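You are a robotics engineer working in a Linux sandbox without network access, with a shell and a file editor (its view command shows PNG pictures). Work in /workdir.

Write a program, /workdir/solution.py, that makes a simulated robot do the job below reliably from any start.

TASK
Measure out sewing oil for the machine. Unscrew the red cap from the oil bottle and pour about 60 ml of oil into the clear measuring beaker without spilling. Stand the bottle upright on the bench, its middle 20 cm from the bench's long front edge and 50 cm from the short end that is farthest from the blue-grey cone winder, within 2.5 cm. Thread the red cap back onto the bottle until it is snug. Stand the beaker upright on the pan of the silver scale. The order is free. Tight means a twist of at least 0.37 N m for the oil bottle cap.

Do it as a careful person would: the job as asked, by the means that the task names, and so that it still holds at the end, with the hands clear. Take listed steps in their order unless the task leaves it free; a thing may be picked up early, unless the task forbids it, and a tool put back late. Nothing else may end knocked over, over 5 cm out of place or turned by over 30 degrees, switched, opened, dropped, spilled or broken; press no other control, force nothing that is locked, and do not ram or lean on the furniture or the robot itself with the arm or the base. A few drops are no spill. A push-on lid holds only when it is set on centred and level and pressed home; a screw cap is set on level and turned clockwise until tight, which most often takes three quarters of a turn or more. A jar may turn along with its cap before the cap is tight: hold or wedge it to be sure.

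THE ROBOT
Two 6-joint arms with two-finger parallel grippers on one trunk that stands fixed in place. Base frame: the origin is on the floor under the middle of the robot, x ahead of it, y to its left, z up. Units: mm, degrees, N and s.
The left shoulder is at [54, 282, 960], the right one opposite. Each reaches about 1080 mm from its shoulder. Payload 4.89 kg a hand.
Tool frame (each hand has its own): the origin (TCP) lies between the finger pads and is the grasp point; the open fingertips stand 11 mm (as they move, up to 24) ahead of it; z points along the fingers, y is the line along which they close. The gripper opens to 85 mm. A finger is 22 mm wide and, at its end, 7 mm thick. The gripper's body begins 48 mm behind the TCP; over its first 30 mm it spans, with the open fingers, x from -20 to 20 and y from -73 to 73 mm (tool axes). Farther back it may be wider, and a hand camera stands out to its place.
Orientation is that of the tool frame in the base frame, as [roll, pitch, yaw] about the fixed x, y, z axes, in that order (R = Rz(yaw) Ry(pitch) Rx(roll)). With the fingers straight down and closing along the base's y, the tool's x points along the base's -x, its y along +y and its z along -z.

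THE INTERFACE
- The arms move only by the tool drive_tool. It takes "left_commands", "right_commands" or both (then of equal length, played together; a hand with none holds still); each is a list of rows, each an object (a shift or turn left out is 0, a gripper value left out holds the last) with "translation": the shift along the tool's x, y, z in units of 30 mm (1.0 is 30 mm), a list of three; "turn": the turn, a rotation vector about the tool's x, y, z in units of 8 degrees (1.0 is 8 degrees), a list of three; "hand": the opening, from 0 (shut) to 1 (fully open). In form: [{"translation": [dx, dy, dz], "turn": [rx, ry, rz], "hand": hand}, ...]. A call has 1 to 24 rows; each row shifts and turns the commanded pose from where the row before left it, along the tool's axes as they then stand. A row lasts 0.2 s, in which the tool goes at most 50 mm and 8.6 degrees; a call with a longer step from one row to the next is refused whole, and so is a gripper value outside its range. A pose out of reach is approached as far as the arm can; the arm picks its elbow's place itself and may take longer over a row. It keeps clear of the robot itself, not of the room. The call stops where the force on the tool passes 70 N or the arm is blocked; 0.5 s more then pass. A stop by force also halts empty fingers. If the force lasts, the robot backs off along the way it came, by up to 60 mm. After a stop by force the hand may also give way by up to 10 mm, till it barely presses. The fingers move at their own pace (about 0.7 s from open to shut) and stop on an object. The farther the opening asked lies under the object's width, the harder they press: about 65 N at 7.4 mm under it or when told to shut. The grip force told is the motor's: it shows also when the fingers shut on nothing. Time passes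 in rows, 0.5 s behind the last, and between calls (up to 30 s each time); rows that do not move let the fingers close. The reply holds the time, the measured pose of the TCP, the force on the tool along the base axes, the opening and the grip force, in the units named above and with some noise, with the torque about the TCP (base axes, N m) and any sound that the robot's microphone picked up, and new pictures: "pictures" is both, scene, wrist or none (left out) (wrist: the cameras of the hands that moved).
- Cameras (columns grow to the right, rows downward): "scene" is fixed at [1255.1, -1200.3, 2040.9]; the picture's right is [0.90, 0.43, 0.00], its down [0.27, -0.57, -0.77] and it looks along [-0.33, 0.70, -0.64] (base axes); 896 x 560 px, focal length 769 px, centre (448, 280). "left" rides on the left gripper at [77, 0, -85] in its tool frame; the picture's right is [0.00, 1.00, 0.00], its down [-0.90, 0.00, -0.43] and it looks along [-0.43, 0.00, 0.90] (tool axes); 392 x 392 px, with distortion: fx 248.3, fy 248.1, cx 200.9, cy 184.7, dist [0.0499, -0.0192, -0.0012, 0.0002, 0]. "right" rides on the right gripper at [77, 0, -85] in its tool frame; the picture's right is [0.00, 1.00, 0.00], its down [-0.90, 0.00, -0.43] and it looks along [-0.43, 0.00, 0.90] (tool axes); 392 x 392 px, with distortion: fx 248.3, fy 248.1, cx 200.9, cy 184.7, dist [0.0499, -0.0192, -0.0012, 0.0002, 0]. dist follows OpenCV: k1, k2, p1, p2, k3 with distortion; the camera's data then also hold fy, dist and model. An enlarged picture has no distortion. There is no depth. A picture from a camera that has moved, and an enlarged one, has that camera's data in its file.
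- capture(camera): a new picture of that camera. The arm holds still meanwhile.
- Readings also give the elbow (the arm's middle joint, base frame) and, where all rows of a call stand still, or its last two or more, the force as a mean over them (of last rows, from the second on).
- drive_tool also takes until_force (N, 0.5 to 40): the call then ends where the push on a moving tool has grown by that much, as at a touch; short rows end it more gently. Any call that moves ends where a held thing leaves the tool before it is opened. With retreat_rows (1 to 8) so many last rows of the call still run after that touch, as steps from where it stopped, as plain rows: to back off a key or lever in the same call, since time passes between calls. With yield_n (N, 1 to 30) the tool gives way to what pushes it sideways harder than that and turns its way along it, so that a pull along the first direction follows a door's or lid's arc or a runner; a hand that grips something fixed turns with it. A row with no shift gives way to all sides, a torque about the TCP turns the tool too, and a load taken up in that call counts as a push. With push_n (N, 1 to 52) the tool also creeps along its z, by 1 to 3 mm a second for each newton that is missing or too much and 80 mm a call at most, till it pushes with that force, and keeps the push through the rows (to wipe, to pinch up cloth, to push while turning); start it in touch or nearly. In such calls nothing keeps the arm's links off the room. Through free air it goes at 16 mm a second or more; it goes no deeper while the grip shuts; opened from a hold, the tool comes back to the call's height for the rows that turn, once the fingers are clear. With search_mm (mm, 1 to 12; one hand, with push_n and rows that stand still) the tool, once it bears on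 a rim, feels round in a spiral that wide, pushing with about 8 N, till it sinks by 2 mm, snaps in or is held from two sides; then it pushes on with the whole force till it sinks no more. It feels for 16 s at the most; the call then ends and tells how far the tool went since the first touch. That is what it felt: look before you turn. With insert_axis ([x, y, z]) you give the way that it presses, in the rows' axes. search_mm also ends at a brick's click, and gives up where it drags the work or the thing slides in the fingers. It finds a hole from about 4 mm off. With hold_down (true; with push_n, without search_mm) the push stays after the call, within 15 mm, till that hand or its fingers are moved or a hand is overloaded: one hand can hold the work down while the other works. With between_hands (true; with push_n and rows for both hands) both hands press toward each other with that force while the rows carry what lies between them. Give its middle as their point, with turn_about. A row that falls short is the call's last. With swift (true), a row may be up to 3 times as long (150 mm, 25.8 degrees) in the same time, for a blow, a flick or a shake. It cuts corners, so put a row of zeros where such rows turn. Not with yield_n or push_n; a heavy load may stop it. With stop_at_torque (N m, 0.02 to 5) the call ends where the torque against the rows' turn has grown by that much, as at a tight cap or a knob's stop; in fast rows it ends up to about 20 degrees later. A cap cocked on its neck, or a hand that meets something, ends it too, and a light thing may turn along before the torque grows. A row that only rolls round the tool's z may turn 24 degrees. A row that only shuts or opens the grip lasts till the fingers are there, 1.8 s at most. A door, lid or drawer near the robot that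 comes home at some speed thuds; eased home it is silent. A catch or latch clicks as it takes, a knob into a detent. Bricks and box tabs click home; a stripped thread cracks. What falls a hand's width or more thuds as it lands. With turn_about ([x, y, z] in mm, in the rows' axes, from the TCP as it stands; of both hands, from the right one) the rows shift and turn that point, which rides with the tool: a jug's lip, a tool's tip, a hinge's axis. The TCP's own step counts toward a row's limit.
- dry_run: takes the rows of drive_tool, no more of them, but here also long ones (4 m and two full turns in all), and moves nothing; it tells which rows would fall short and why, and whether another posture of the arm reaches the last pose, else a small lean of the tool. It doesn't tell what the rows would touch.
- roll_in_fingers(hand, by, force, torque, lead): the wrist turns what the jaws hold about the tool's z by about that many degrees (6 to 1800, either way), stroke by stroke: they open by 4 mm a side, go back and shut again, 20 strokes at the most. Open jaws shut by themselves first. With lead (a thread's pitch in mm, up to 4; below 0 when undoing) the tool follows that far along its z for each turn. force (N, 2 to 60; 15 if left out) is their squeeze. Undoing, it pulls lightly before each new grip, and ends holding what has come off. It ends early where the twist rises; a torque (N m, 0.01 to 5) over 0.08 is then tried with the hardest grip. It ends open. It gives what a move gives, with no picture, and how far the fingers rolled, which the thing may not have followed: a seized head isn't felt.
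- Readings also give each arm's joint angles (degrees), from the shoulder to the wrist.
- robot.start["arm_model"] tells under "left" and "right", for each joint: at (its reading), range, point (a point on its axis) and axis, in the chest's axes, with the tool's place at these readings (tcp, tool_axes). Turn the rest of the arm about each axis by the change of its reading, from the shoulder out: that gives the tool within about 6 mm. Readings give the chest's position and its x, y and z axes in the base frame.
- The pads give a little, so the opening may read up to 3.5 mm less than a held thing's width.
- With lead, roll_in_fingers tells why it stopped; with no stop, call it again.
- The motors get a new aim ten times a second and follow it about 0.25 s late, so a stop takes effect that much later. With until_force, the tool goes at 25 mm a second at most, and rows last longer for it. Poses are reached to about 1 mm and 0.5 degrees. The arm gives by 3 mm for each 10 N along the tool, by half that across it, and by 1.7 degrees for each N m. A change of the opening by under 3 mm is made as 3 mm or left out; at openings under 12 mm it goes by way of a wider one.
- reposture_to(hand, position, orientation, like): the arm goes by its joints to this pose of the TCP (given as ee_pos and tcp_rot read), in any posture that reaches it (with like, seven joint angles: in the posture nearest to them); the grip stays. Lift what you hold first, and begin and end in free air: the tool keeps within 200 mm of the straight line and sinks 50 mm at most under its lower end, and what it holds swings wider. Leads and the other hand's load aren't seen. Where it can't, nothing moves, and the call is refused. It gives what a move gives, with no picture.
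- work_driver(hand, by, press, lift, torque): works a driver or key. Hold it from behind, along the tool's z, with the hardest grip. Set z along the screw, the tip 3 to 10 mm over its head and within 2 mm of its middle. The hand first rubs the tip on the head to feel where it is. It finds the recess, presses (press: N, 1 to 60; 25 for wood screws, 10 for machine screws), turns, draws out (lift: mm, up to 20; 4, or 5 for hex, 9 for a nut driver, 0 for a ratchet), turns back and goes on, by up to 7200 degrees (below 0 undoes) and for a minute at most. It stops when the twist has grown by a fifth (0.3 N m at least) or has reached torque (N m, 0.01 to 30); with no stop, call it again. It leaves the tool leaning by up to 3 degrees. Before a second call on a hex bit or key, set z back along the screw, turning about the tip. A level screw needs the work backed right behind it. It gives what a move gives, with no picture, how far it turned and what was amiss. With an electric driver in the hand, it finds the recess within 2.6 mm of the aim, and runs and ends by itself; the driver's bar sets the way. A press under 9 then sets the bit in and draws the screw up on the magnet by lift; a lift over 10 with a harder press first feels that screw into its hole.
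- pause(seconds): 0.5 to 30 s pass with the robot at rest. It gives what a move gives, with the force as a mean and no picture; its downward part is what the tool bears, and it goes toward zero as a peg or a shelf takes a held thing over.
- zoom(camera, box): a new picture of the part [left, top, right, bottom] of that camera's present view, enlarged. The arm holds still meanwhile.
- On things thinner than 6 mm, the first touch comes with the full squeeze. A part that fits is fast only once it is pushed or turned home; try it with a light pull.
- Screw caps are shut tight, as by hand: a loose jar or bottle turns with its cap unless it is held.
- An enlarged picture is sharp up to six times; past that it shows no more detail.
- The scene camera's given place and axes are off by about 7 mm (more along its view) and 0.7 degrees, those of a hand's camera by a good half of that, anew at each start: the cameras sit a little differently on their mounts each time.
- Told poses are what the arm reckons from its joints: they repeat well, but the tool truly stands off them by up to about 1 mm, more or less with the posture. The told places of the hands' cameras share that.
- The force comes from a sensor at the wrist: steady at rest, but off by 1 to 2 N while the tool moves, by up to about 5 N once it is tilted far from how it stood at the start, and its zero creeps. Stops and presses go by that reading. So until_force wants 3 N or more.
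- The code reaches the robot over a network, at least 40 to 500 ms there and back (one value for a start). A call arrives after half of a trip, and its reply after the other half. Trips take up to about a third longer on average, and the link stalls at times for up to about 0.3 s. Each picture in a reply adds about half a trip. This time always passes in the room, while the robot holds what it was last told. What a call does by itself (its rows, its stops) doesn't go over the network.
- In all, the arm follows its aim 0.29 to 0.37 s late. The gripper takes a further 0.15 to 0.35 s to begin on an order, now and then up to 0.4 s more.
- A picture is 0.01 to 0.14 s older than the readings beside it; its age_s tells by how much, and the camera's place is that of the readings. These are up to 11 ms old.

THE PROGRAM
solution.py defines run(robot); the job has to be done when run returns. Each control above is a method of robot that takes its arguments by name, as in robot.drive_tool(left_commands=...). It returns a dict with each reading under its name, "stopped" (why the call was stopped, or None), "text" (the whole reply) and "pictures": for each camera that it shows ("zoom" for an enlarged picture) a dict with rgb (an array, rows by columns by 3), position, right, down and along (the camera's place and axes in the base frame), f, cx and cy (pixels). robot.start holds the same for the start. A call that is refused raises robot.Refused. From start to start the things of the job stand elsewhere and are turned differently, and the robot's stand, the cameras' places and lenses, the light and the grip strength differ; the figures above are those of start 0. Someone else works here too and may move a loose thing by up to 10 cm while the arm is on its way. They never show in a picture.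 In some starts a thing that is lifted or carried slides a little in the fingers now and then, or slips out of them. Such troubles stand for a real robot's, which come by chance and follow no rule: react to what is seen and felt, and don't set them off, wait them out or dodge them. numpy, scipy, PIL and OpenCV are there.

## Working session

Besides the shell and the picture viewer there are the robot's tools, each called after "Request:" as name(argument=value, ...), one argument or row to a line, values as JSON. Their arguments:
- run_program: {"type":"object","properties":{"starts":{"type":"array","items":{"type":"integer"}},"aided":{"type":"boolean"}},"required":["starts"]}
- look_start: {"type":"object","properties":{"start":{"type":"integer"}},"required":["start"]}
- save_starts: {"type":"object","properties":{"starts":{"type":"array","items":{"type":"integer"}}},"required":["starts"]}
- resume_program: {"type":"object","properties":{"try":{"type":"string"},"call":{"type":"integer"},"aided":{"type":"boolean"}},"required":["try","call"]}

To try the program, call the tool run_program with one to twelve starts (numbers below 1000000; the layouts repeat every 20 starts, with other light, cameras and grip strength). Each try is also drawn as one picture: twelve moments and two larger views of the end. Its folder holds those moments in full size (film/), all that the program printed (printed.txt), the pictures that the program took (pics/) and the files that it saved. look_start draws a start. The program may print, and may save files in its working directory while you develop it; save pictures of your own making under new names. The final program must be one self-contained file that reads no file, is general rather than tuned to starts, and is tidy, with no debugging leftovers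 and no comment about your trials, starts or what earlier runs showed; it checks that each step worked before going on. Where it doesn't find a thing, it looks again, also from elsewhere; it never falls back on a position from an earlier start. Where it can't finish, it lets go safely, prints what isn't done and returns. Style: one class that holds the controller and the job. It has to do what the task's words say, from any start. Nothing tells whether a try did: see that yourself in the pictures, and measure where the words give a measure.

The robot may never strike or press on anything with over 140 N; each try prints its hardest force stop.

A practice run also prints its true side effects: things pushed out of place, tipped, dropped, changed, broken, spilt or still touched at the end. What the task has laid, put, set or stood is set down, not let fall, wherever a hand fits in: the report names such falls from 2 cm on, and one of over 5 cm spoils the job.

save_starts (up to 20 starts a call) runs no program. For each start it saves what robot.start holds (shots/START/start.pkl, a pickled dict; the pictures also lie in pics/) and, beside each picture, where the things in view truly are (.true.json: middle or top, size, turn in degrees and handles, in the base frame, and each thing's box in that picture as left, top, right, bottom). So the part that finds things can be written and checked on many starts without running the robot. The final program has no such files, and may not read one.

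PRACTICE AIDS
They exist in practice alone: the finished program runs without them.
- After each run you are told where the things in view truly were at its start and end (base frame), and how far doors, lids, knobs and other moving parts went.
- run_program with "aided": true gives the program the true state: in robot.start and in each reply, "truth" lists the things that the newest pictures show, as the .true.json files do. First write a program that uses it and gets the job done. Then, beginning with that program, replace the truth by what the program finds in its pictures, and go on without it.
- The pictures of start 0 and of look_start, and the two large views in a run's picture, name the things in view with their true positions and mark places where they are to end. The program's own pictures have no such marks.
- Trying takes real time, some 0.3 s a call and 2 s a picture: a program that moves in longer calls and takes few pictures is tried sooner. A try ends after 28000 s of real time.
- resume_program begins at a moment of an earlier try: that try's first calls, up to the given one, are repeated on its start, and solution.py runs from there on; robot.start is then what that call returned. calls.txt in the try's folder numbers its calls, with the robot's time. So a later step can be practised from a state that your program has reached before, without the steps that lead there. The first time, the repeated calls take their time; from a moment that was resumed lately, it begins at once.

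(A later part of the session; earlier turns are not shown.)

Request:
run_program(
  starts=[3,5,8,9,10,11,12,13],
  aided=true,
)

```text
start 3: the program ran to its end; ended at 162 s after 141 calls; force stops 0; side effects: none; picture: runs/013_start3/film.png
truly, at the start (base frame, mm): sewing oil bottle middle [803.0, 59.0, 879.0], turned 8.0 degrees; measuring beaker middle [706.0, -13.0, 843.0], turned 132.0 degrees; work bench top top [720.0, 450.0, 800.0], turned -90.0 degrees; bench scale pan top [928.0, -190.0, 818.0], turned -90.0 degrees; oil bottle cap middle [803.0, 59.0, 953.0], turned 8.0 degrees
truly, at the end (base frame, mm): sewing oil bottle middle [693.0, 201.0, 879.0], turned 20.0 degrees; measuring beaker middle [927.0, -190.0, 861.0], turned 114.0 degrees; work bench top top [720.0, 450.0, 800.0], turned -90.0 degrees; bench scale pan top [928.0, -190.0, 818.0], turned -90.0 degrees; oil bottle cap middle [693.0, 201.0, 954.0], turned 23.0 degrees; gauge plunger middle [910.0, 500.0, 983.0], slid to 49.8 (shut 0.0, open 50.0); sponge middle [1010.0, 140.0, 816.0]; print button middle [1073.0, 248.0, 897.0], slid to -0.0 (shut 0.0, open 5.0); bench scale tare button middle [824.0, -245.0, 819.0], slid to -0.0 (shut 0.0, open 2.0); thread cone middle [1050.0, 30.0, 884.0], turned 30.0 degrees; bench scale middle [910.0, -190.0, 809.0], turned -90.0 degrees
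truly, parts that move: thickness gauge needle turns from -5 (shut) to 305 (open) degrees: 298.8 at the start, 298.8 to 298.8 on the way, 298.8 at the end; gauge plunger slides from 0 (shut) to 50 (open) mm: 49.8 at the start, 49.8 to 49.8 on the way, 49.8 at the end; bench scale tare button slides from 0 (shut) to 2 (open) mm: -0 at the start, -0 to -0 on the way, -0 at the end; printer lid turns from 0 (shut) to 105 (open) degrees: -0 at the start, -0 to -0 on the way, -0 at the end; print button slides from 0 (shut) to 5 (open) mm: -0 at the start, -0 to -0 on the way, -0 at the end

start 5: the program ran to its end; ended at 210 s after 141 calls; force stops 0; side effects: none; picture: runs/013_start5/film.png
truly, at the start (base frame, mm): sewing oil bottle middle [892.0, 126.0, 879.0], turned 179.0 degrees; measuring beaker middle [926.0, -23.0, 843.0], turned -137.0 degrees; work bench top top [770.0, 450.0, 800.0], turned -90.0 degrees; bench scale pan top [978.0, -190.0, 818.0], turned -90.0 degrees; bench scale tare button middle [874.0, -245.0, 819.0], slid to -0.0 (shut 0.0, open 2.0); thickness gauge needle middle [926.0, 497.0, 935.0], turned to 298.8 degrees (shut -5.0, open 305.0); gauge plunger middle [960.0, 500.0, 983.0], slid to 49.8 (shut 0.0, open 50.0); oil bottle cap middle [892.0, 126.0, 953.0], turned 179.0 degrees
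truly, at the end (base frame, mm): sewing oil bottle middle [740.0, 200.0, 879.0], turned 179.0 degrees; measuring beaker middle [977.0, -189.0, 861.0], turned -146.0 degrees; work bench top top [770.0, 450.0, 800.0], turned -90.0 degrees; bench scale pan top [978.0, -190.0, 818.0], turned -90.0 degrees; oil bottle cap middle [740.0, 200.0, 954.0], turned -171.0 degrees; gauge plunger middle [960.0, 500.0, 983.0], slid to 49.8 (shut 0.0, open 50.0); sponge middle [1060.0, 140.0, 816.0]; print button middle [1123.0, 248.0, 897.0], slid to -0.0 (shut 0.0, open 5.0); bench scale tare button middle [874.0, -245.0, 819.0], slid to -0.0 (shut 0.0, open 2.0); thread cone middle [1100.0, 30.0, 884.0], turned 30.0 degrees; bench scale middle [960.0, -190.0, 809.0], turned -90.0 degrees
truly, parts that move: bench scale tare button slides from 0 (shut) to 2 (open) mm: -0 at the start, -0 to -0 on the way, -0 at the end; thickness gauge needle turns from -5 (shut) to 305 (open) degrees: 298.8 at the start, 298.8 to 298.8 on the way, 298.8 at the end; gauge plunger slides from 0 (shut) to 50 (open) mm: 49.8 at the start, 49.8 to 49.8 on the way, 49.8 at the end; print button slides from 0 (shut) to 5 (open) mm: -0 at the start, -0 to -0 on the way, -0 at the end; printer lid turns from 0 (shut) to 105 (open) degrees: -0 at the start, -0 to -0 on the way, -0 at the end

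start 8: the program ran to its end; ended at 163 s after 149 calls; force stops 0; side effects: none; picture: runs/013_start8/film.png
truly, at the start (base frame, mm): sewing oil bottle middle [816.0, 56.0, 879.0], turned 90.0 degrees; measuring beaker middle [663.0, 65.0, 843.0], turned 22.0 degrees; work bench top top [770.0, 450.0, 800.0], turned -90.0 degrees; bench scale pan top [978.0, -190.0, 818.0], turned -90.0 degrees; oil bottle cap middle [816.0, 56.0, 953.0], turned 90.0 degrees
truly, at the end (base frame, mm): sewing oil bottle middle [740.0, 200.0, 879.0], turned 100.0 degrees; measuring beaker middle [978.0, -189.0, 861.0], turned -8.0 degrees; work bench top top [770.0, 450.0, 800.0], turned -90.0 degrees; bench scale pan top [978.0, -190.0, 818.0], turned -90.0 degrees; oil bottle cap middle [740.0, 200.0, 954.0], turned 103.0 degrees; gauge plunger middle [960.0, 500.0, 983.0], slid to 49.8 (shut 0.0, open 50.0); sponge middle [1060.0, 140.0, 816.0]; print button middle [1123.0, 248.0, 897.0], slid to -0.0 (shut 0.0, open 5.0); bench scale tare button middle [874.0, -245.0, 819.0], slid to -0.0 (shut 0.0, open 2.0); thread cone middle [1100.0, 30.0, 884.0], turned 30.0 degrees; bench scale middle [960.0, -190.0, 809.0], turned -90.0 degrees
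truly, parts that move: gauge plunger slides from 0 (shut) to 50 (open) mm: 49.8 at the start, 49.8 to 49.8 on the way, 49.8 at the end; thickness gauge needle turns from -5 (shut) to 305 (open) degrees: 298.8 at the start, 298.8 to 298.8 on the way, 298.8 at the end; bench scale tare button slides from 0 (shut) to 2 (open) mm: -0 at the start, -0 to -0 on the way, -0 at the end; print button slides from 0 (shut) to 5 (open) mm: -0 at the start, -0 to -0 on the way, -0 at the end; printer lid turns from 0 (shut) to 105 (open) degrees: -0 at the start, -0 to -0 on the way, -0 at the end

start 9: the program ran to its end; ended at 169 s after 146 calls; force stops 0; side effects: none; picture: runs/013_start9/film.png
truly, at the start (base frame, mm): sewing oil bottle middle [853.0, 109.0, 879.0], turned 27.0 degrees; measuring beaker middle [639.0, -49.0, 843.0], turned -5.0 degrees; work bench top top [770.0, 450.0, 800.0], turned -90.0 degrees; bench scale pan top [978.0, -190.0, 818.0], turned -90.0 degrees
truly, at the end (base frame, mm): sewing oil bottle middle [740.0, 199.0, 879.0], turned 27.0 degrees; measuring beaker middle [979.0, -189.0, 861.0], turned -24.0 degrees; work bench top top [770.0, 450.0, 800.0], turned -90.0 degrees; bench scale pan top [978.0, -190.0, 818.0], turned -90.0 degrees; oil bottle cap middle [740.0, 199.0, 957.0], turned -107.0 degrees; gauge plunger middle [960.0, 500.0, 983.0], slid to 49.8 (shut 0.0, open 50.0); sponge middle [1060.0, 140.0, 816.0]; print button middle [1123.0, 248.0, 897.0], slid to -0.0 (shut 0.0, open 5.0); bench scale tare button middle [874.0, -245.0, 819.0], slid to -0.0 (shut 0.0, open 2.0); thread cone middle [1100.0, 30.0, 884.0], turned 30.0 degrees; bench scale middle [960.0, -190.0, 809.0],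 turned -90.0 degrees
truly, parts that move: gauge plunger slides from 0 (shut) to 50 (open) mm: 49.8 at the start, 49.8 to 49.8 on the way, 49.8 at the end; thickness gauge needle turns from -5 (shut) to 305 (open) degrees: 298.8 at the start, 298.8 to 298.8 on the way, 298.8 at the end; bench scale tare button slides from 0 (shut) to 2 (open) mm: -0 at the start, -0 to -0 on the way, -0 at the end; print button slides from 0 (shut) to 5 (open) mm: -0 at the start, -0 to -0 on the way, -0 at the end; printer lid turns from 0 (shut) to 105 (open) degrees: -0 at the start, -0 to -0 on the way, -0 at the end

start 10: the program ran to its end; ended at 155 s after 140 calls; force stops 0; side effects: none; picture: runs/013_start10/film.png
truly, at the start (base frame, mm): sewing oil bottle middle [766.0, 66.0, 879.0], turned -5.0 degrees; measuring beaker middle [669.0, -264.0, 843.0], turned 147.0 degrees; work bench top top [720.0, 450.0, 800.0], turned -90.0 degrees; bench scale pan top [928.0, -190.0, 818.0], turned -90.0 degrees; oil bottle cap middle [766.0, 66.0, 953.0], turned -5.0 degrees; bench scale tare button middle [824.0, -245.0, 819.0], slid to -0.0 (shut 0.0, open 2.0)
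truly, at the end (base frame, mm): sewing oil bottle middle [692.0, 201.0, 879.0], turned 4.0 degrees; measuring beaker middle [928.0, -191.0, 861.0], turned 146.0 degrees; work bench top top [720.0, 450.0, 800.0], turned -90.0 degrees; oil bottle cap middle [692.0, 201.0, 954.0], turned 9.0 degrees; gauge plunger middle [910.0, 500.0, 983.0], slid to 49.8 (shut 0.0, open 50.0); sponge middle [1010.0, 140.0, 816.0]; print button middle [1073.0, 248.0, 897.0], slid to -0.0 (shut 0.0, open 5.0); bench scale tare button middle [824.0, -245.0, 819.0], slid to -0.0 (shut 0.0, open 2.0); thread cone middle [1050.0, 30.0, 884.0], turned 30.0 degrees; bench scale middle [910.0, -190.0, 809.0], turned -90.0 degrees
truly, parts that move: bench scale tare button slides from 0 (shut) to 2 (open) mm: -0 at the start, -0 to -0 on the way, -0 at the end; gauge plunger slides from 0 (shut) to 50 (open) mm: 49.8 at the start, 49.8 to 49.8 on the way, 49.8 at the end; thickness gauge needle turns from -5 (shut) to 305 (open) degrees: 298.8 at the start, 298.8 to 298.8 on the way, 298.8 at the end; print button slides from 0 (shut) to 5 (open) mm: -0 at the start, -0 to -0 on the way, -0 at the end; printer lid turns from 0 (shut) to 105 (open) degrees: -0 at the start, -0 to -0 on the way, -0 at the end

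start 11: the program ran to its end; ended at 217 s after 139 calls; force stops 0; side effects: none; picture: runs/013_start11/film.png
truly, at the start (base frame, mm): sewing oil bottle middle [713.0, 102.0, 879.0], turned 160.0 degrees; measuring beaker middle [827.0, 53.0, 843.0], turned 99.0 degrees; work bench top top [720.0, 450.0, 800.0], turned -90.0 degrees; bench scale pan top [928.0, -190.0, 818.0], turned -90.0 degrees; oil bottle cap middle [713.0, 102.0, 953.0], turned 160.0 degrees; thickness gauge needle middle [876.0, 497.0, 935.0], turned to 298.8 degrees (shut -5.0, open 305.0); gauge plunger middle [910.0, 500.0, 983.0], slid to 49.8 (shut 0.0, open 50.0)
truly, at the end (base frame, mm): sewing oil bottle middle [692.0, 200.0, 879.0], turned 166.0 degrees; measuring beaker middle [928.0, -190.0, 861.0], turned 12.0 degrees; work bench top top [720.0, 450.0, 800.0], turned -90.0 degrees; bench scale pan top [928.0, -190.0, 818.0], turned -90.0 degrees; oil bottle cap middle [692.0, 200.0, 954.0], turned 169.0 degrees; gauge plunger middle [910.0, 500.0, 983.0], slid to 49.8 (shut 0.0, open 50.0); sponge middle [1010.0, 140.0, 816.0]; print button middle [1073.0, 248.0, 897.0], slid to -0.0 (shut 0.0, open 5.0); bench scale tare button middle [824.0, -245.0, 819.0], slid to -0.0 (shut 0.0, open 2.0); bench scale middle [910.0, -190.0, 809.0], turned -90.0 degrees; thread cone middle [1050.0, 30.0, 884.0], turned 30.0 degrees
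truly, parts that move: thickness gauge needle turns from -5 (shut) to 305 (open) degrees: 298.8 at the start, 298.8 to 298.8 on the way, 298.8 at the end; gauge plunger slides from 0 (shut) to 50 (open) mm: 49.8 at the start, 49.8 to 49.8 on the way, 49.8 at the end; bench scale tare button slides from 0 (shut) to 2 (open) mm: -0 at the start, -0 to -0 on the way, -0 at the end; print button slides from 0 (shut) to 5 (open) mm: -0 at the start, -0 to -0 on the way, -0 at the end; printer lid turns from 0 (shut) to 105 (open) degrees: -0 at the start, -0 to -0 on the way, -0 at the end

start 12: the program ran to its end; ended at 210 s after 140 calls; force stops 0; side effects: none; picture: runs/013_start12/film.png
truly, at the start (base frame, mm): sewing oil bottle middle [841.0, 22.0, 879.0], turned 115.0 degrees; measuring beaker middle [604.0, -210.0, 843.0], turned -133.0 degrees; work bench top top [720.0, 400.0, 800.0], turned -90.0 degrees; bench scale pan top [928.0, -240.0, 818.0], turned -90.0 degrees; oil bottle cap middle [841.0, 22.0, 953.0], turned 115.0 degrees; bench scale tare button middle [824.0, -295.0, 819.0], slid to -0.0 (shut 0.0, open 2.0)
truly, at the end (base frame, mm): sewing oil bottle middle [689.0, 149.0, 879.0], turned 119.0 degrees; measuring beaker middle [928.0, -240.0, 861.0], turned -143.0 degrees; work bench top top [720.0, 400.0, 800.0], turned -90.0 degrees; bench scale pan top [928.0, -240.0, 818.0], turned -90.0 degrees; oil bottle cap middle [689.0, 149.0, 954.0], turned 136.0 degrees; gauge plunger middle [910.0, 450.0, 983.0], slid to 49.8 (shut 0.0, open 50.0); sponge middle [1010.0, 90.0, 816.0]; print button middle [1073.0, 198.0, 897.0], slid to -0.0 (shut 0.0, open 5.0); bench scale tare button middle [824.0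, -295.0, 819.0], slid to -0.0 (shut 0.0, open 2.0); thread cone middle [1050.0, -20.0, 884.0], turned 30.0 degrees; bench scale middle [910.0, -240.0, 809.0], turned -90.0 degrees
truly, parts that move: bench scale tare button slides from 0 (shut) to 2 (open) mm: -0 at the start, -0 to -0 on the way, -0 at the end; gauge plunger slides from 0 (shut) to 50 (open) mm: 49.8 at the start, 49.8 to 49.8 on the way, 49.8 at the end; thickness gauge needle turns from -5 (shut) to 305 (open) degrees: 298.8 at the start, 298.8 to 298.8 on the way, 298.8 at the end; print button slides from 0 (shut) to 5 (open) mm: -0 at the start, -0 to -0 on the way, -0 at the end; printer lid turns from 0 (shut) to 105 (open) degrees: -0 at the start, -0 to -0 on the way, -0 at the end

start 13: the program ran to its end; ended at 158 s after 138 calls; force stops 0; side effects: none; picture: runs/013_start13/film.png
truly, at the start (base frame, mm): sewing oil bottle middle [786.0, 82.0, 879.0], turned -136.0 degrees; measuring beaker middle [909.0, 39.0, 843.0], turned -81.0 degrees; bench scale pan top [978.0, -190.0, 818.0], turned -90.0 degrees; oil bottle cap middle [786.0, 82.0, 953.0], turned -136.0 degrees; bench scale tare button middle [874.0, -245.0, 819.0], slid to -0.0 (shut 0.0, open 2.0)
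truly, at the end (base frame, mm): sewing oil bottle middle [741.0, 200.0, 879.0], turned -128.0 degrees; measuring beaker middle [979.0, -189.0, 861.0], turned -161.0 degrees; work bench top top [770.0, 450.0, 800.0], turned -90.0 degrees; bench scale pan top [978.0, -190.0, 818.0], turned -90.0 degrees; oil bottle cap middle [741.0, 200.0, 954.0], turned -125.0 degrees; thickness gauge needle middle [926.0, 497.0, 935.0], turned to 298.8 degrees (shut -5.0, open 305.0); gauge plunger middle [960.0, 500.0, 983.0], slid to 49.8 (shut 0.0, open 50.0); sponge middle [1060.0, 140.0, 816.0]; print button middle [1123.0, 248.0, 897.0], slid to -0.0 (shut 0.0, open 5.0); bench scale tare button middle [874.0, -245.0, 819.0], slid to -0.0 (shut 0.0, open 2.0); thread cone middle [1100.0, 30.0, 884.0], turned 30.0 degrees; bench scale middle [960.0, -190.0, 809.0], turned -90.0 degrees
truly, parts that move: bench scale tare button slides from 0 (shut) to 2 (open) mm: -0 at the start, -0 to -0 on the way, -0 at the end; thickness gauge needle turns from -5 (shut) to 305 (open) degrees: 298.8 at the start, 298.8 to 298.8 on the way, 298.8 at the end; gauge plunger slides from 0 (shut) to 50 (open) mm: 49.8 at the start, 49.8 to 49.8 on the way, 49.8 at the end; print button slides from 0 (shut) to 5 (open) mm: -0 at the start, -0 to -0 on the way, -0 at the end; printer lid turns from 0 (shut) to 105 (open) degrees: -0 at the start, -0 to -0 on the way, -0 at the end
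```

```bash
cd /workdir; for d in runs/013_*; do echo == $d; grep -E 'plan|MOVED|LOST|STOP|NOT|touch|search|seated|tighten|Error' $d/log.txt | sed 's/np.float64//g' | cut -c1-150; grep ' rel ' $d/log.txt | awk '{printf "%s", $1; match($0,/rel \[[^]]*\]/); s=substr($0,RSTART+3,RLENGTH-3); gsub(/ +/," ",s); printf "%s ", s}'; echo; done
```

```text
== runs/013_start10
plan (45.0, (261.876110793721), 0, 60)
touch [ 0.  0. 12.]
STOPPED stopped in row 3 (left hand): it sank and bears again, or is held from two sides; the commanded pose is now the measured
search [1. 1. 3.]
seated -92.1 [0.13, -0.1, -0.33] [ 1.6  0.7 18.5]
tighten [0.16, 0.36, 0.41, 0.46, 0.52, 0.56]
gripped [ 9.8 -0.5 15.9] lifted [ 9.6 -0. 16.1] over [10.1 -0.5 16.6] placed [ 9.6 0.2 135.7] gripped [-4.8 -0.1 0.8] over [-5. -0.4 0.8] down [-4.7 0.1 0.1] capoff [-0.1 0. 18.1] capup [-0.4 -0. 18.1] view [-0.7 -0.2 18.8] lift [-4.4 -0.1 0.5] beside [-4.5 0. 1.3] 70 [-4.7 0.2 0.6] 91 [-4.6 -0.2 0.3] poured [-0.8 0. 18.4] home [-4.8 0.2 0.8] capback [-0.5 -0.1 18.7] low [-1.1 0.1 18.8] final [70.2 -0. 0.7] 
== runs/013_start11
plan (34.5, (47.49503357791026), 70, 60)
touch [1. 0. 3.]
seated -91.8 [-0.03, 0.17, -0.3] [ 0.2  0.5 18.8]
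tighten [0.14, 0.35, 0.39, 0.44, 0.51, 0.54, 0.6]
gripped [ 9.3 0.3 16.2] lifted [ 9.9 0.1 16.5] over [ 9.2 0.2 16.5] placed [ 9.1 0.9 136.5] gripped [-4.8 0.1 1.2] over [-5.1 0.1 0.6] down [-5. -0.3 0.4] capoff [-0.2 -0.5 18.8] capup [-1.1 -0.1 19.3] view [-0.5 0.4 18.7] lift [-5.2 -0. 1. ] beside [-4.6 -0.4 0.6] 70 [-4.2 0.1 1.3] 91 [-4.1 -0.3 0.6] poured [-1.4 -0. 19. ] home [-5.1 0.3 1. ] capback [-0.3 0.2 18.9] low [ 0.3 -0.5 19.4] final [70.1 -0.2 1.3] 
== runs/013_start12
plan (45.0, (273.59257931243405), 0, 60)
touch [ 0. -1. 12.]
STOPPED stopped in row 3 (left hand): it sank and bears again, or is held from two sides; the commanded pose is now the measured
search [-2. -1.  3.]
seated -92.5 [-0.11, -0.14, -0.33] [-1.1 -1.4 18.2]
tighten [0.05, 0.35, 0.41, 0.44, 0.51, 0.56]
gripped [ 9.9 -0.1 17. ] lifted [ 9.6 0.1 16.3] over [ 7.6 -0.4 13.1] placed [ 6.2 0.5 132.1] gripped [-5.3 0.1 0.1] over [-5.1 -0.9 0.7] down [-5.3 -0.4 -0.1] capoff [ 0.9 -0.3 18.2] capup [ 0.8 0.4 18.8] view [ 0.4 0.6 19. ] lift [-5.4 0.1 0.6] beside [-5.2 -0.3 -0.1] 70 [-4.9 -0.5 -0.6] 91 [-5.5 -0.1 -0.5] poured [ 0. 0.3 18.3] home [-5.7 0.1 -1.4] capback [ 0.6 -1. 11. ] low [-0. -0.1 10.9] final [69.8 -0.4 -2.1] 
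== runs/013_start13
plan ((33.91191462848856), (42.91191462848856), 60, 60)
touch [0. 0. 4.]
seated -93.5 [0.04, -0.01, -0.37] [ 0.3 -1.  19.1]
tighten [0.11, 0.4, 0.44, 0.48, 0.53, 0.61]
gripped [10.4 -0.6 16.5] lifted [10.2 -0.4 16.4] over [ 9.5 0.7 16.9] placed [ 8.8 0.8 137.1] gripped [-5.2 0.1 0.5] over [-4.6 -0.5 0.8] down [-4.6 0. 1.2] capoff [-0.3 0.4 17.9] capup [-0.3 -1.1 17.5] view [-0.6 0.1 18. ] lift [-4.9 -0.4 0.9] beside [-5.4 0. 0.6] 70 [-5.7 0.4 0.4] 91 [-5.5 0.7 0.5] poured [-0.6 -0.4 17.9] home [-5. -0.1 0.4] capback [ 0.1 0.6 17.7] low [ 0.4 0.7 17.6] final [70.1 -0.3 0.3] 
== runs/013_start3
plan (45.0, (71.50912015649511), 0, 60)
touch [ 0.  0. 12.]
STOPPED stopped in row 3 (left hand): it sank and bears again, or is held from two sides; the commanded pose is now the measured
search [2. 1. 3.]
seated -91.6 [-0.08, 0.16, -0.31] [ 1.7  0.6 18.4]
tighten [0.15, 0.32, 0.37, 0.41, 0.48, 0.54, 0.6]
gripped [10. -0.5 16.7] lifted [10.5 -0.6 16.6] over [10.1 -0.4 17. ] placed [ 9.7 -0. 136.5] gripped [-5.8 0.8 2. ] over [-5.7 0.7 1.8] down [-6. 0.7 1. ] capoff [ 0.1 -0.1 19.1] capup [-0.4 0.2 18.8] view [-0. -0.1 19.5] lift [-6.2 0.3 1.1] beside [-6.1 0.3 1.4] 70 [-6.4 -0.2 1.6] 91 [-6.9 0.2 0.9] poured [ 0.1 0.3 18.9] home [-6. 0.6 0.9] capback [ 0.1 -0.3 19. ] low [-0.1 -0.4 19.3] final [69.2 0.4 1.6] 
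== runs/013_start5
plan (45.0, (59.051802242066856), 0, 60)
touch [ 0.  0. 12.]
STOPPED stopped in row 3 (left hand): it sank and bears again, or is held from two sides; the commanded pose is now the measured
search [-1. -1.  3.]
seated -92.9 [-0.03, -0.12, -0.33] [-0.7 -0.7 18.4]
tighten [0.11, 0.33, 0.38, 0.44, 0.49, 0.54, 0.59]
gripped [ 9.8 0.6 16.6] lifted [10.1 0.5 16.7] over [ 9.7 1.2 17.4] placed [ 10. 0.4 136.3] gripped [-4.8 -0.6 0.7] over [-4.3 0.1 1.7] down [-4.6 -0.1 1.5] capoff [ 0.8 0.2 17.2] capup [-0. 0.1 17.4] view [ 0. -0.6 18. ] lift [-4.5 -0.2 0.6] beside [-4.6 0. 0.1] 70 [-4.7 0.2 -0.6] 91 [-3.8 -0.3 -0.7] poured [ 0.2 -0.1 16.8] home [-5.1 -0.5 -0.6] capback [ 0.6 -0.6 17.7] low [ 0.4 -0.2 17.8] final [70.3 -0.6 -0.2] 
== runs/013_start8
plan (45.0, (84.24968284157976), 0, 60)
BEAKER MOVED before 0 [663.  65. 862.] [605. 106. 843.] 13.5
plan (45.0, (137.11608214723645), 0, 60)
touch [0. 0. 3.]
seated -93.3 [0.0, -0.03, -0.36] [ 0.1 -1.7 18.4]
tighten [0.04, 0.34, 0.4, 0.45, 0.52, 0.55, 0.59]
gripped [ 9.4 1.4 16.3] lifted [ 9.6 0.9 15.8] over [10.6 0.7 16.6] placed [ 8.9 0.6 136.7] gripped [-5.5 -0.1 -0.1] over [-5.5 -0. 0.3] down [-5.5 -0.6 0.7] capoff [ 0.1 -0. 18.8] capup [ 0.3 -0.2 18.6] view [ 1.1 0.7 18.6] lift [-5.7 -0.8 0.3] beside [-5.3 -0.6 0.8] 70 [-4.7 -1.5 0.6] 91 [-4.5 -0.2 0.4] poured [ 0.9 0.5 18.9] home [-5.6 -0.6 -0. ] capback [ 0.1 -0.4 18.5] low [ 0.2 -0.3 19. ] final [69.8 -0.6 -0.7] 
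== runs/013_start9
plan (45.0, (216.46493279435717), 0, 60)
touch [ 0. -2. 20.]
STOPPED stopped in row 3 (left hand): it sank and bears again, or is held from two sides; the commanded pose is now the measured
search [-3. -5. 12.]
seated 142.2 [0.0, 0.01, 0.03] [-1.7 -4.2 24.1]
tighten [0.1, 0.34, 0.01, 0.01, 0.0, 0.01, 0.01, 0.0, 0.0, -0.01, -0.02, -0.02]
gripped [ 8.4 0.1 17.9] lifted [ 9. -0.5 18.3] over [ 8.7 -0.3 17.8] placed [ 8.6 -0.1 137.1] gripped [-4.7 0.4 1.5] over [-4.6 -0.1 1. ] down [-4.7 -0. 1.6] capoff [ 0.3 0.7 19.2] capup [ 0.9 -0.4 15.1] view [ 0.9 -0.6 15.6] lift [-4.5 -0.2 1.3] beside [-4.7 0. -0.2] 70 [-4.4 -0.2 0.4] 91 [-5.9 -0.3 -4.2] poured [ 0.7 -1.1 15.7] home [-6.5 0.2 -3.5] capback [1.7 1.2 8.6] low [1.7 0.9 8.2] final [70.5 0.1 -8. ] 
```

```bash
cd /workdir && ls -la . dev runs && cat dev/base.py
```

```text
.:
total 32
drwxr-xr-x  7 agent agent 4096 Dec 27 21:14 .
drwxr-xr-x 22 root  root  4096 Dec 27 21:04 ..
drwxr-xr-x  3 agent agent 4096 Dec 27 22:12 dev
drwxr-xr-x  2 agent agent 4096 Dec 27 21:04 pics
drwxr-xr-x 24 agent agent 4096 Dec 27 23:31 runs
drwxr-xr-x 22 agent agent 4096 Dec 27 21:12 shots
-rw-r--r--  1 agent agent  152 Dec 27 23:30 solution.py
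drwxr-xr-x  3 agent agent 4096 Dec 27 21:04 start0

dev:
total 15900
drwxr-xr-x 3 agent agent    4096 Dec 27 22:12 .
drwxr-xr-x 7 agent agent    4096 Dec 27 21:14 ..
drwxr-xr-x 2 agent agent    4096 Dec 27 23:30 __pycache__
-rw-r--r-- 1 agent agent   11063 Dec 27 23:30 aided.py
-rw-r--r-- 1 agent agent    6008 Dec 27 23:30 base.py
-rw-r--r-- 1 agent agent 2839984 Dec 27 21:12 m0.png
-rw-r--r-- 1 agent agent 3000500 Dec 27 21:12 m1.png
-rw-r--r-- 1 agent agent 2937664 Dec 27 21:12 m2.png
-rw-r--r-- 1 agent agent 2803064 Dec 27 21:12 m3.png
-rw-r--r-- 1 agent agent 2819976 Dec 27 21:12 m4.png
-rw-r--r-- 1 agent agent     798 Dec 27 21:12 mont.py
-rw-r--r-- 1 agent agent    1651 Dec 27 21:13 probe1.py
-rw-r--r-- 1 agent agent     809 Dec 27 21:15 t1.py
-rw-r--r-- 1 agent agent     721 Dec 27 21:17 t2.py
-rw-r--r-- 1 agent agent     920 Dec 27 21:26 t3.py
-rw-r--r-- 1 agent agent     533 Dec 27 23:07 tile.py
-rw-r--r-- 1 agent agent 1810093 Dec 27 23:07 v.png

runs:
total 96
drwxr-xr-x 24 agent agent 4096 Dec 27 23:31 .
drwxr-xr-x  7 agent agent 4096 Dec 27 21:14 ..
drwxr-xr-x  4 agent agent 4096 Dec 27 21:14 002_start5
drwxr-xr-x  4 agent agent 4096 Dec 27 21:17 003_start5
drwxr-xr-x  4 agent agent 4096 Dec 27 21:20 004_start0
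drwxr-xr-x  4 agent agent 4096 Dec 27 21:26 005_start0
drwxr-xr-x  4 agent agent 4096 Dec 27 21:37 006_start0
drwxr-xr-x  4 agent agent 4096 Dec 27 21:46 007_start0
drwxr-xr-x  4 agent agent 4096 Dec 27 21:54 008_start0
drwxr-xr-x  4 agent agent 4096 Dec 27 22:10 009_start0
drwxr-xr-x  4 agent agent 4096 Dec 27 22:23 010_start1
drwxr-xr-x  4 agent agent 4096 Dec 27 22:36 011_start2
drwxr-xr-x  4 agent agent 4096 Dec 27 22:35 011_start4
drwxr-xr-x  4 agent agent 4096 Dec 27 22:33 011_start6
drwxr-xr-x  4 agent agent 4096 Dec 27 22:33 011_start7
drwxr-xr-x  4 agent agent 4096 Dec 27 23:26 012_start2
drwxr-xr-x  4 agent agent 4096 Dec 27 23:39 013_start10
drwxr-xr-x  4 agent agent 4096 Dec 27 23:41 013_start11
drwxr-xr-x  4 agent agent 4096 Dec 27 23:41 013_start12
drwxr-xr-x  4 agent agent 4096 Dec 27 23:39 013_start13
drwxr-xr-x  4 agent agent 4096 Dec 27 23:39 013_start3
drwxr-xr-x  4 agent agent 4096 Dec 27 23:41 013_start5
drwxr-xr-x  4 agent agent 4096 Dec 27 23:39 013_start8
drwxr-xr-x  4 agent agent 4096 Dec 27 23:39 013_start9
import numpy as np, cv2, pickle
from scipy.spatial.transform import Rotation as Rot
UP=np.array([0,0,1.0])
def unit(v):
    v=np.asarray(v,float); return v/np.linalg.norm(v)
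def turn(axis,deg):
    return Rot.from_rotvec(unit(axis)*np.radians(deg)).as_matrix()
def aim(heading,pitch,roll=0.0):
    """fingers toward heading, pitched down by pitch; roll 0: camera below/behind (as at start), 180: camera above."""
    h=np.radians(heading); p=np.radians(pitch)
    z=np.array([np.cos(h)*np.cos(p),np.sin(h)*np.cos(p),-np.sin(p)])
    y=np.array([-np.sin(h),np.cos(h),0]); x=np.cross(y,z)
    return np.column_stack([x,y,z])@turn([0,0,1],roll)
def project(pic,P):
    d=np.asarray(P,float)-pic['position']
    z=d@pic['along']; u=d@pic['right']/z; v=d@pic['down']/z
    if 'dist' in pic:
        k1,k2,p1,p2,k3=pic['dist']; r2=u*u+v*v; g=1+r2*(k1+r2*(k2+r2*k3))
        u,v=u*g+2*p1*u*v+p2*(r2+2*u*u), v*g+p1*(r2+2*v*v)+2*p2*u*v
    return np.stack([pic['cx']+pic['f']*u,pic['cy']+pic.get('fy',pic['f'])*v],-1)
class Base:
    def __init__(s,robot,start=None):
        s.robot=robot; st=start or robot.start
        s.now=dict(robot.start if robot else st); s.model=st.get('arm_model'); s.chest=np.array(st['chest position'])
        s.pics=dict(st['pictures']); s.truth={}
        s.note(st)
    def note(s,r):
        for t in r.get('truth',[]): s.truth[t['name']]=t
        if 'left_ee_pos' in r: s.now=r
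        return r
    def pose(s,h):
        return np.array(s.now[h+'_ee_pos'],float),Rot.from_euler('xyz',s.now[h+'_tcp_rot'],degrees=True).as_matrix()
    def fk(s,h,q):
        m=s.model[h]; R=np.eye(3); t=np.zeros(3); pts=[]; axes=[]
        for a,p,q0,qi in zip(m['axis'],m['point'],m['at'],q):
            a=np.array(a,float); p=np.array(p,float)
            pts.append(R@p+t+s.chest); axes.append(R@a)
            if a.any():
                Ri=turn(a,qi-q0); t=R@(p-Ri@p)+t; R=R@Ri
        return R@m['tcp']+t+s.chest,R@np.array(m['tool_axes']).T,np.array(pts),np.array(axes)
    def ik(s,h,p,R,q):
        q=np.array(q,float)
        for i in range(60):
            pp,RR,pts,ax=s.fk(h,q)
            e=np.r_[p-pp,200*Rot.from_matrix(R@RR.T).as_rotvec()]
            if np.linalg.norm(e)<0.3: break
            J=np.vstack([np.cross(ax,pp-pts).T,200*ax.T])
            dq=J.T@np.linalg.solve(J@J.T+25*np.eye(6),e)
            q+=np.degrees(dq*min(1,0.4/np.abs(dq).max()))
        else: return None
        return q
    def rows(s,h,way,speed=200,spin=35,about=None):
        p,R=s.pose(h); out=[]
        for p1,R1 in way:
            p1=np.array(p1,float)
            w=Rot.from_matrix(R.T@R1).as_rotvec()
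            n=max(1,int(np.ceil(max(np.linalg.norm(p1-p)/(speed*.2),np.degrees(np.linalg.norm(w))/(spin*.2)))))
            for i in range(n):
                Ri=R@Rot.from_rotvec(w*i/n).as_matrix()
                out.append(dict(translation=list(Ri.T@(p1-p)/n/30),turn=list(np.degrees(w)/n/8)))
            p,R=p1,R1
        return out
    def drive(s,h,rows,**k):
        for i in range(0,len(rows),24):
            r=s.note(s.robot.drive_tool(**{h+'_commands':rows[i:i+24]},**k))
            if r['stopped']:
                if 'asked' not in r['stopped']: print('STOPPED',r['stopped'][:120])
                break
        return r
    def move(s,h,p,R=None,speed=200,spin=35,hand=None,**k):
        if R is None: R=s.pose(h)[1]
        rows=s.rows(h,[(p,R)],speed,spin)
        if hand is not None: rows[0]['hand']=hand/85
        return s.drive(h,rows,**k)
    def grip(s,h,mm):
        return s.drive(h,[dict(hand=mm/85)])
    def show(s,tag,h):
        n=s.now
        print(tag,'t',n['time_s'],h,n[h+'_ee_pos'],n[h+'_tcp_rot'],'F',n[h+'_force'],n[h+'_torque'],'gap',n[h+'_finger_gap'],n[h+'_gripper_force'],'q',n[h+'_joint angles'])
        extra=[l for l in n['text'].split('\n') if not l.startswith(('left_','right_','chest','time_s','left joints','right joints'))]
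        if extra: print('   ',extra)
    def cam(s,c):
        if c=='scene': return s.pics[c]
        p,R=s.pose(c); o=dict(s.pics[c])
        o.update(position=p+R@[77,0,-85],right=R@[0,1,0],down=R@[-.903,0,-.43],along=R@[-.43,0,.903])
        return o
    def zoom(s,c,P,half):
        cam=s.cam(c); u,v=project(cam,P); r=half*cam['f']/((np.array(P)-cam['position'])@cam['along'])
        H,W=cam['rgb'].shape[:2]; rx=r*W/H
        u=np.clip(u,rx,W-rx); v=np.clip(v,r,H-r)
        return s.note(s.robot.zoom(camera=c,box=[float(max(0,u-rx)),float(max(0,v-r)),float(min(W,u+rx)),float(min(H,v+r))]))['pictures']['zoom']
    def capture(s,c):
        return s.note(s.robot.capture(camera=c))['pictures'][c]
    def repose(s,h,p,R,like=None):
        k={} if like is None else dict(like=[float(x) for x in like])
        return s.note(s.robot.reposture_to(hand=h,position=[float(x) for x in p],orientation=[float(x) for x in Rot.from_matrix(R).as_euler('xyz',degrees=True)],**k))
    def view(s,eye,target,spin=0):
        """tool pose that puts the hand camera at eye looking at target"""
        d=np.array(target,float)-eye
        R=aim(np.degrees(np.arctan2(d[1],d[0])),np.degrees(np.arctan2(-d[2],np.hypot(d[0],d[1]))),spin)@turn([0,1,0],25.5)
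        return np.array(eye)-R@[77,0,-85],R
def resumed(robot,start):
    st=pickle.load(open(f'/workdir/shots/{start}/start.pkl','rb'))
    b=Base(robot,st); b.note(robot.start); return b
def head(p): return np.degrees(np.arctan2(p[1]+420,p[0]-60))
import warnings; warnings.filterwarnings('ignore')
np.set_printoptions(precision=1,suppress=True,linewidth=200)
def tr(b,*names):
    for n in names:
        t=b.truth[n]; print('   TRUE',n,{k:v for k,v in t.items() if k not in('name','size','box')})
PROF=np.array([(27.8,0),(27.8,106),(26.5,113),(12.5,137),(14.5,137),(14.5,140),(12,140),(12,158)])
def vol_at(tilt):
    z=np.arange(1.5,158,1.0); r=np.interp(z,[0,106,113,137,158],[27,27,25.7,11.5,11.3])
    t=np.radians(tilt)
    d=-11.3+(158-z)*np.cos(t)/np.sin(t)
    c=np.clip(d/r,-1,1)
    return (r*r*(np.pi-np.arccos(c)+c*np.sqrt(1-c*c))).sum()/1000
```

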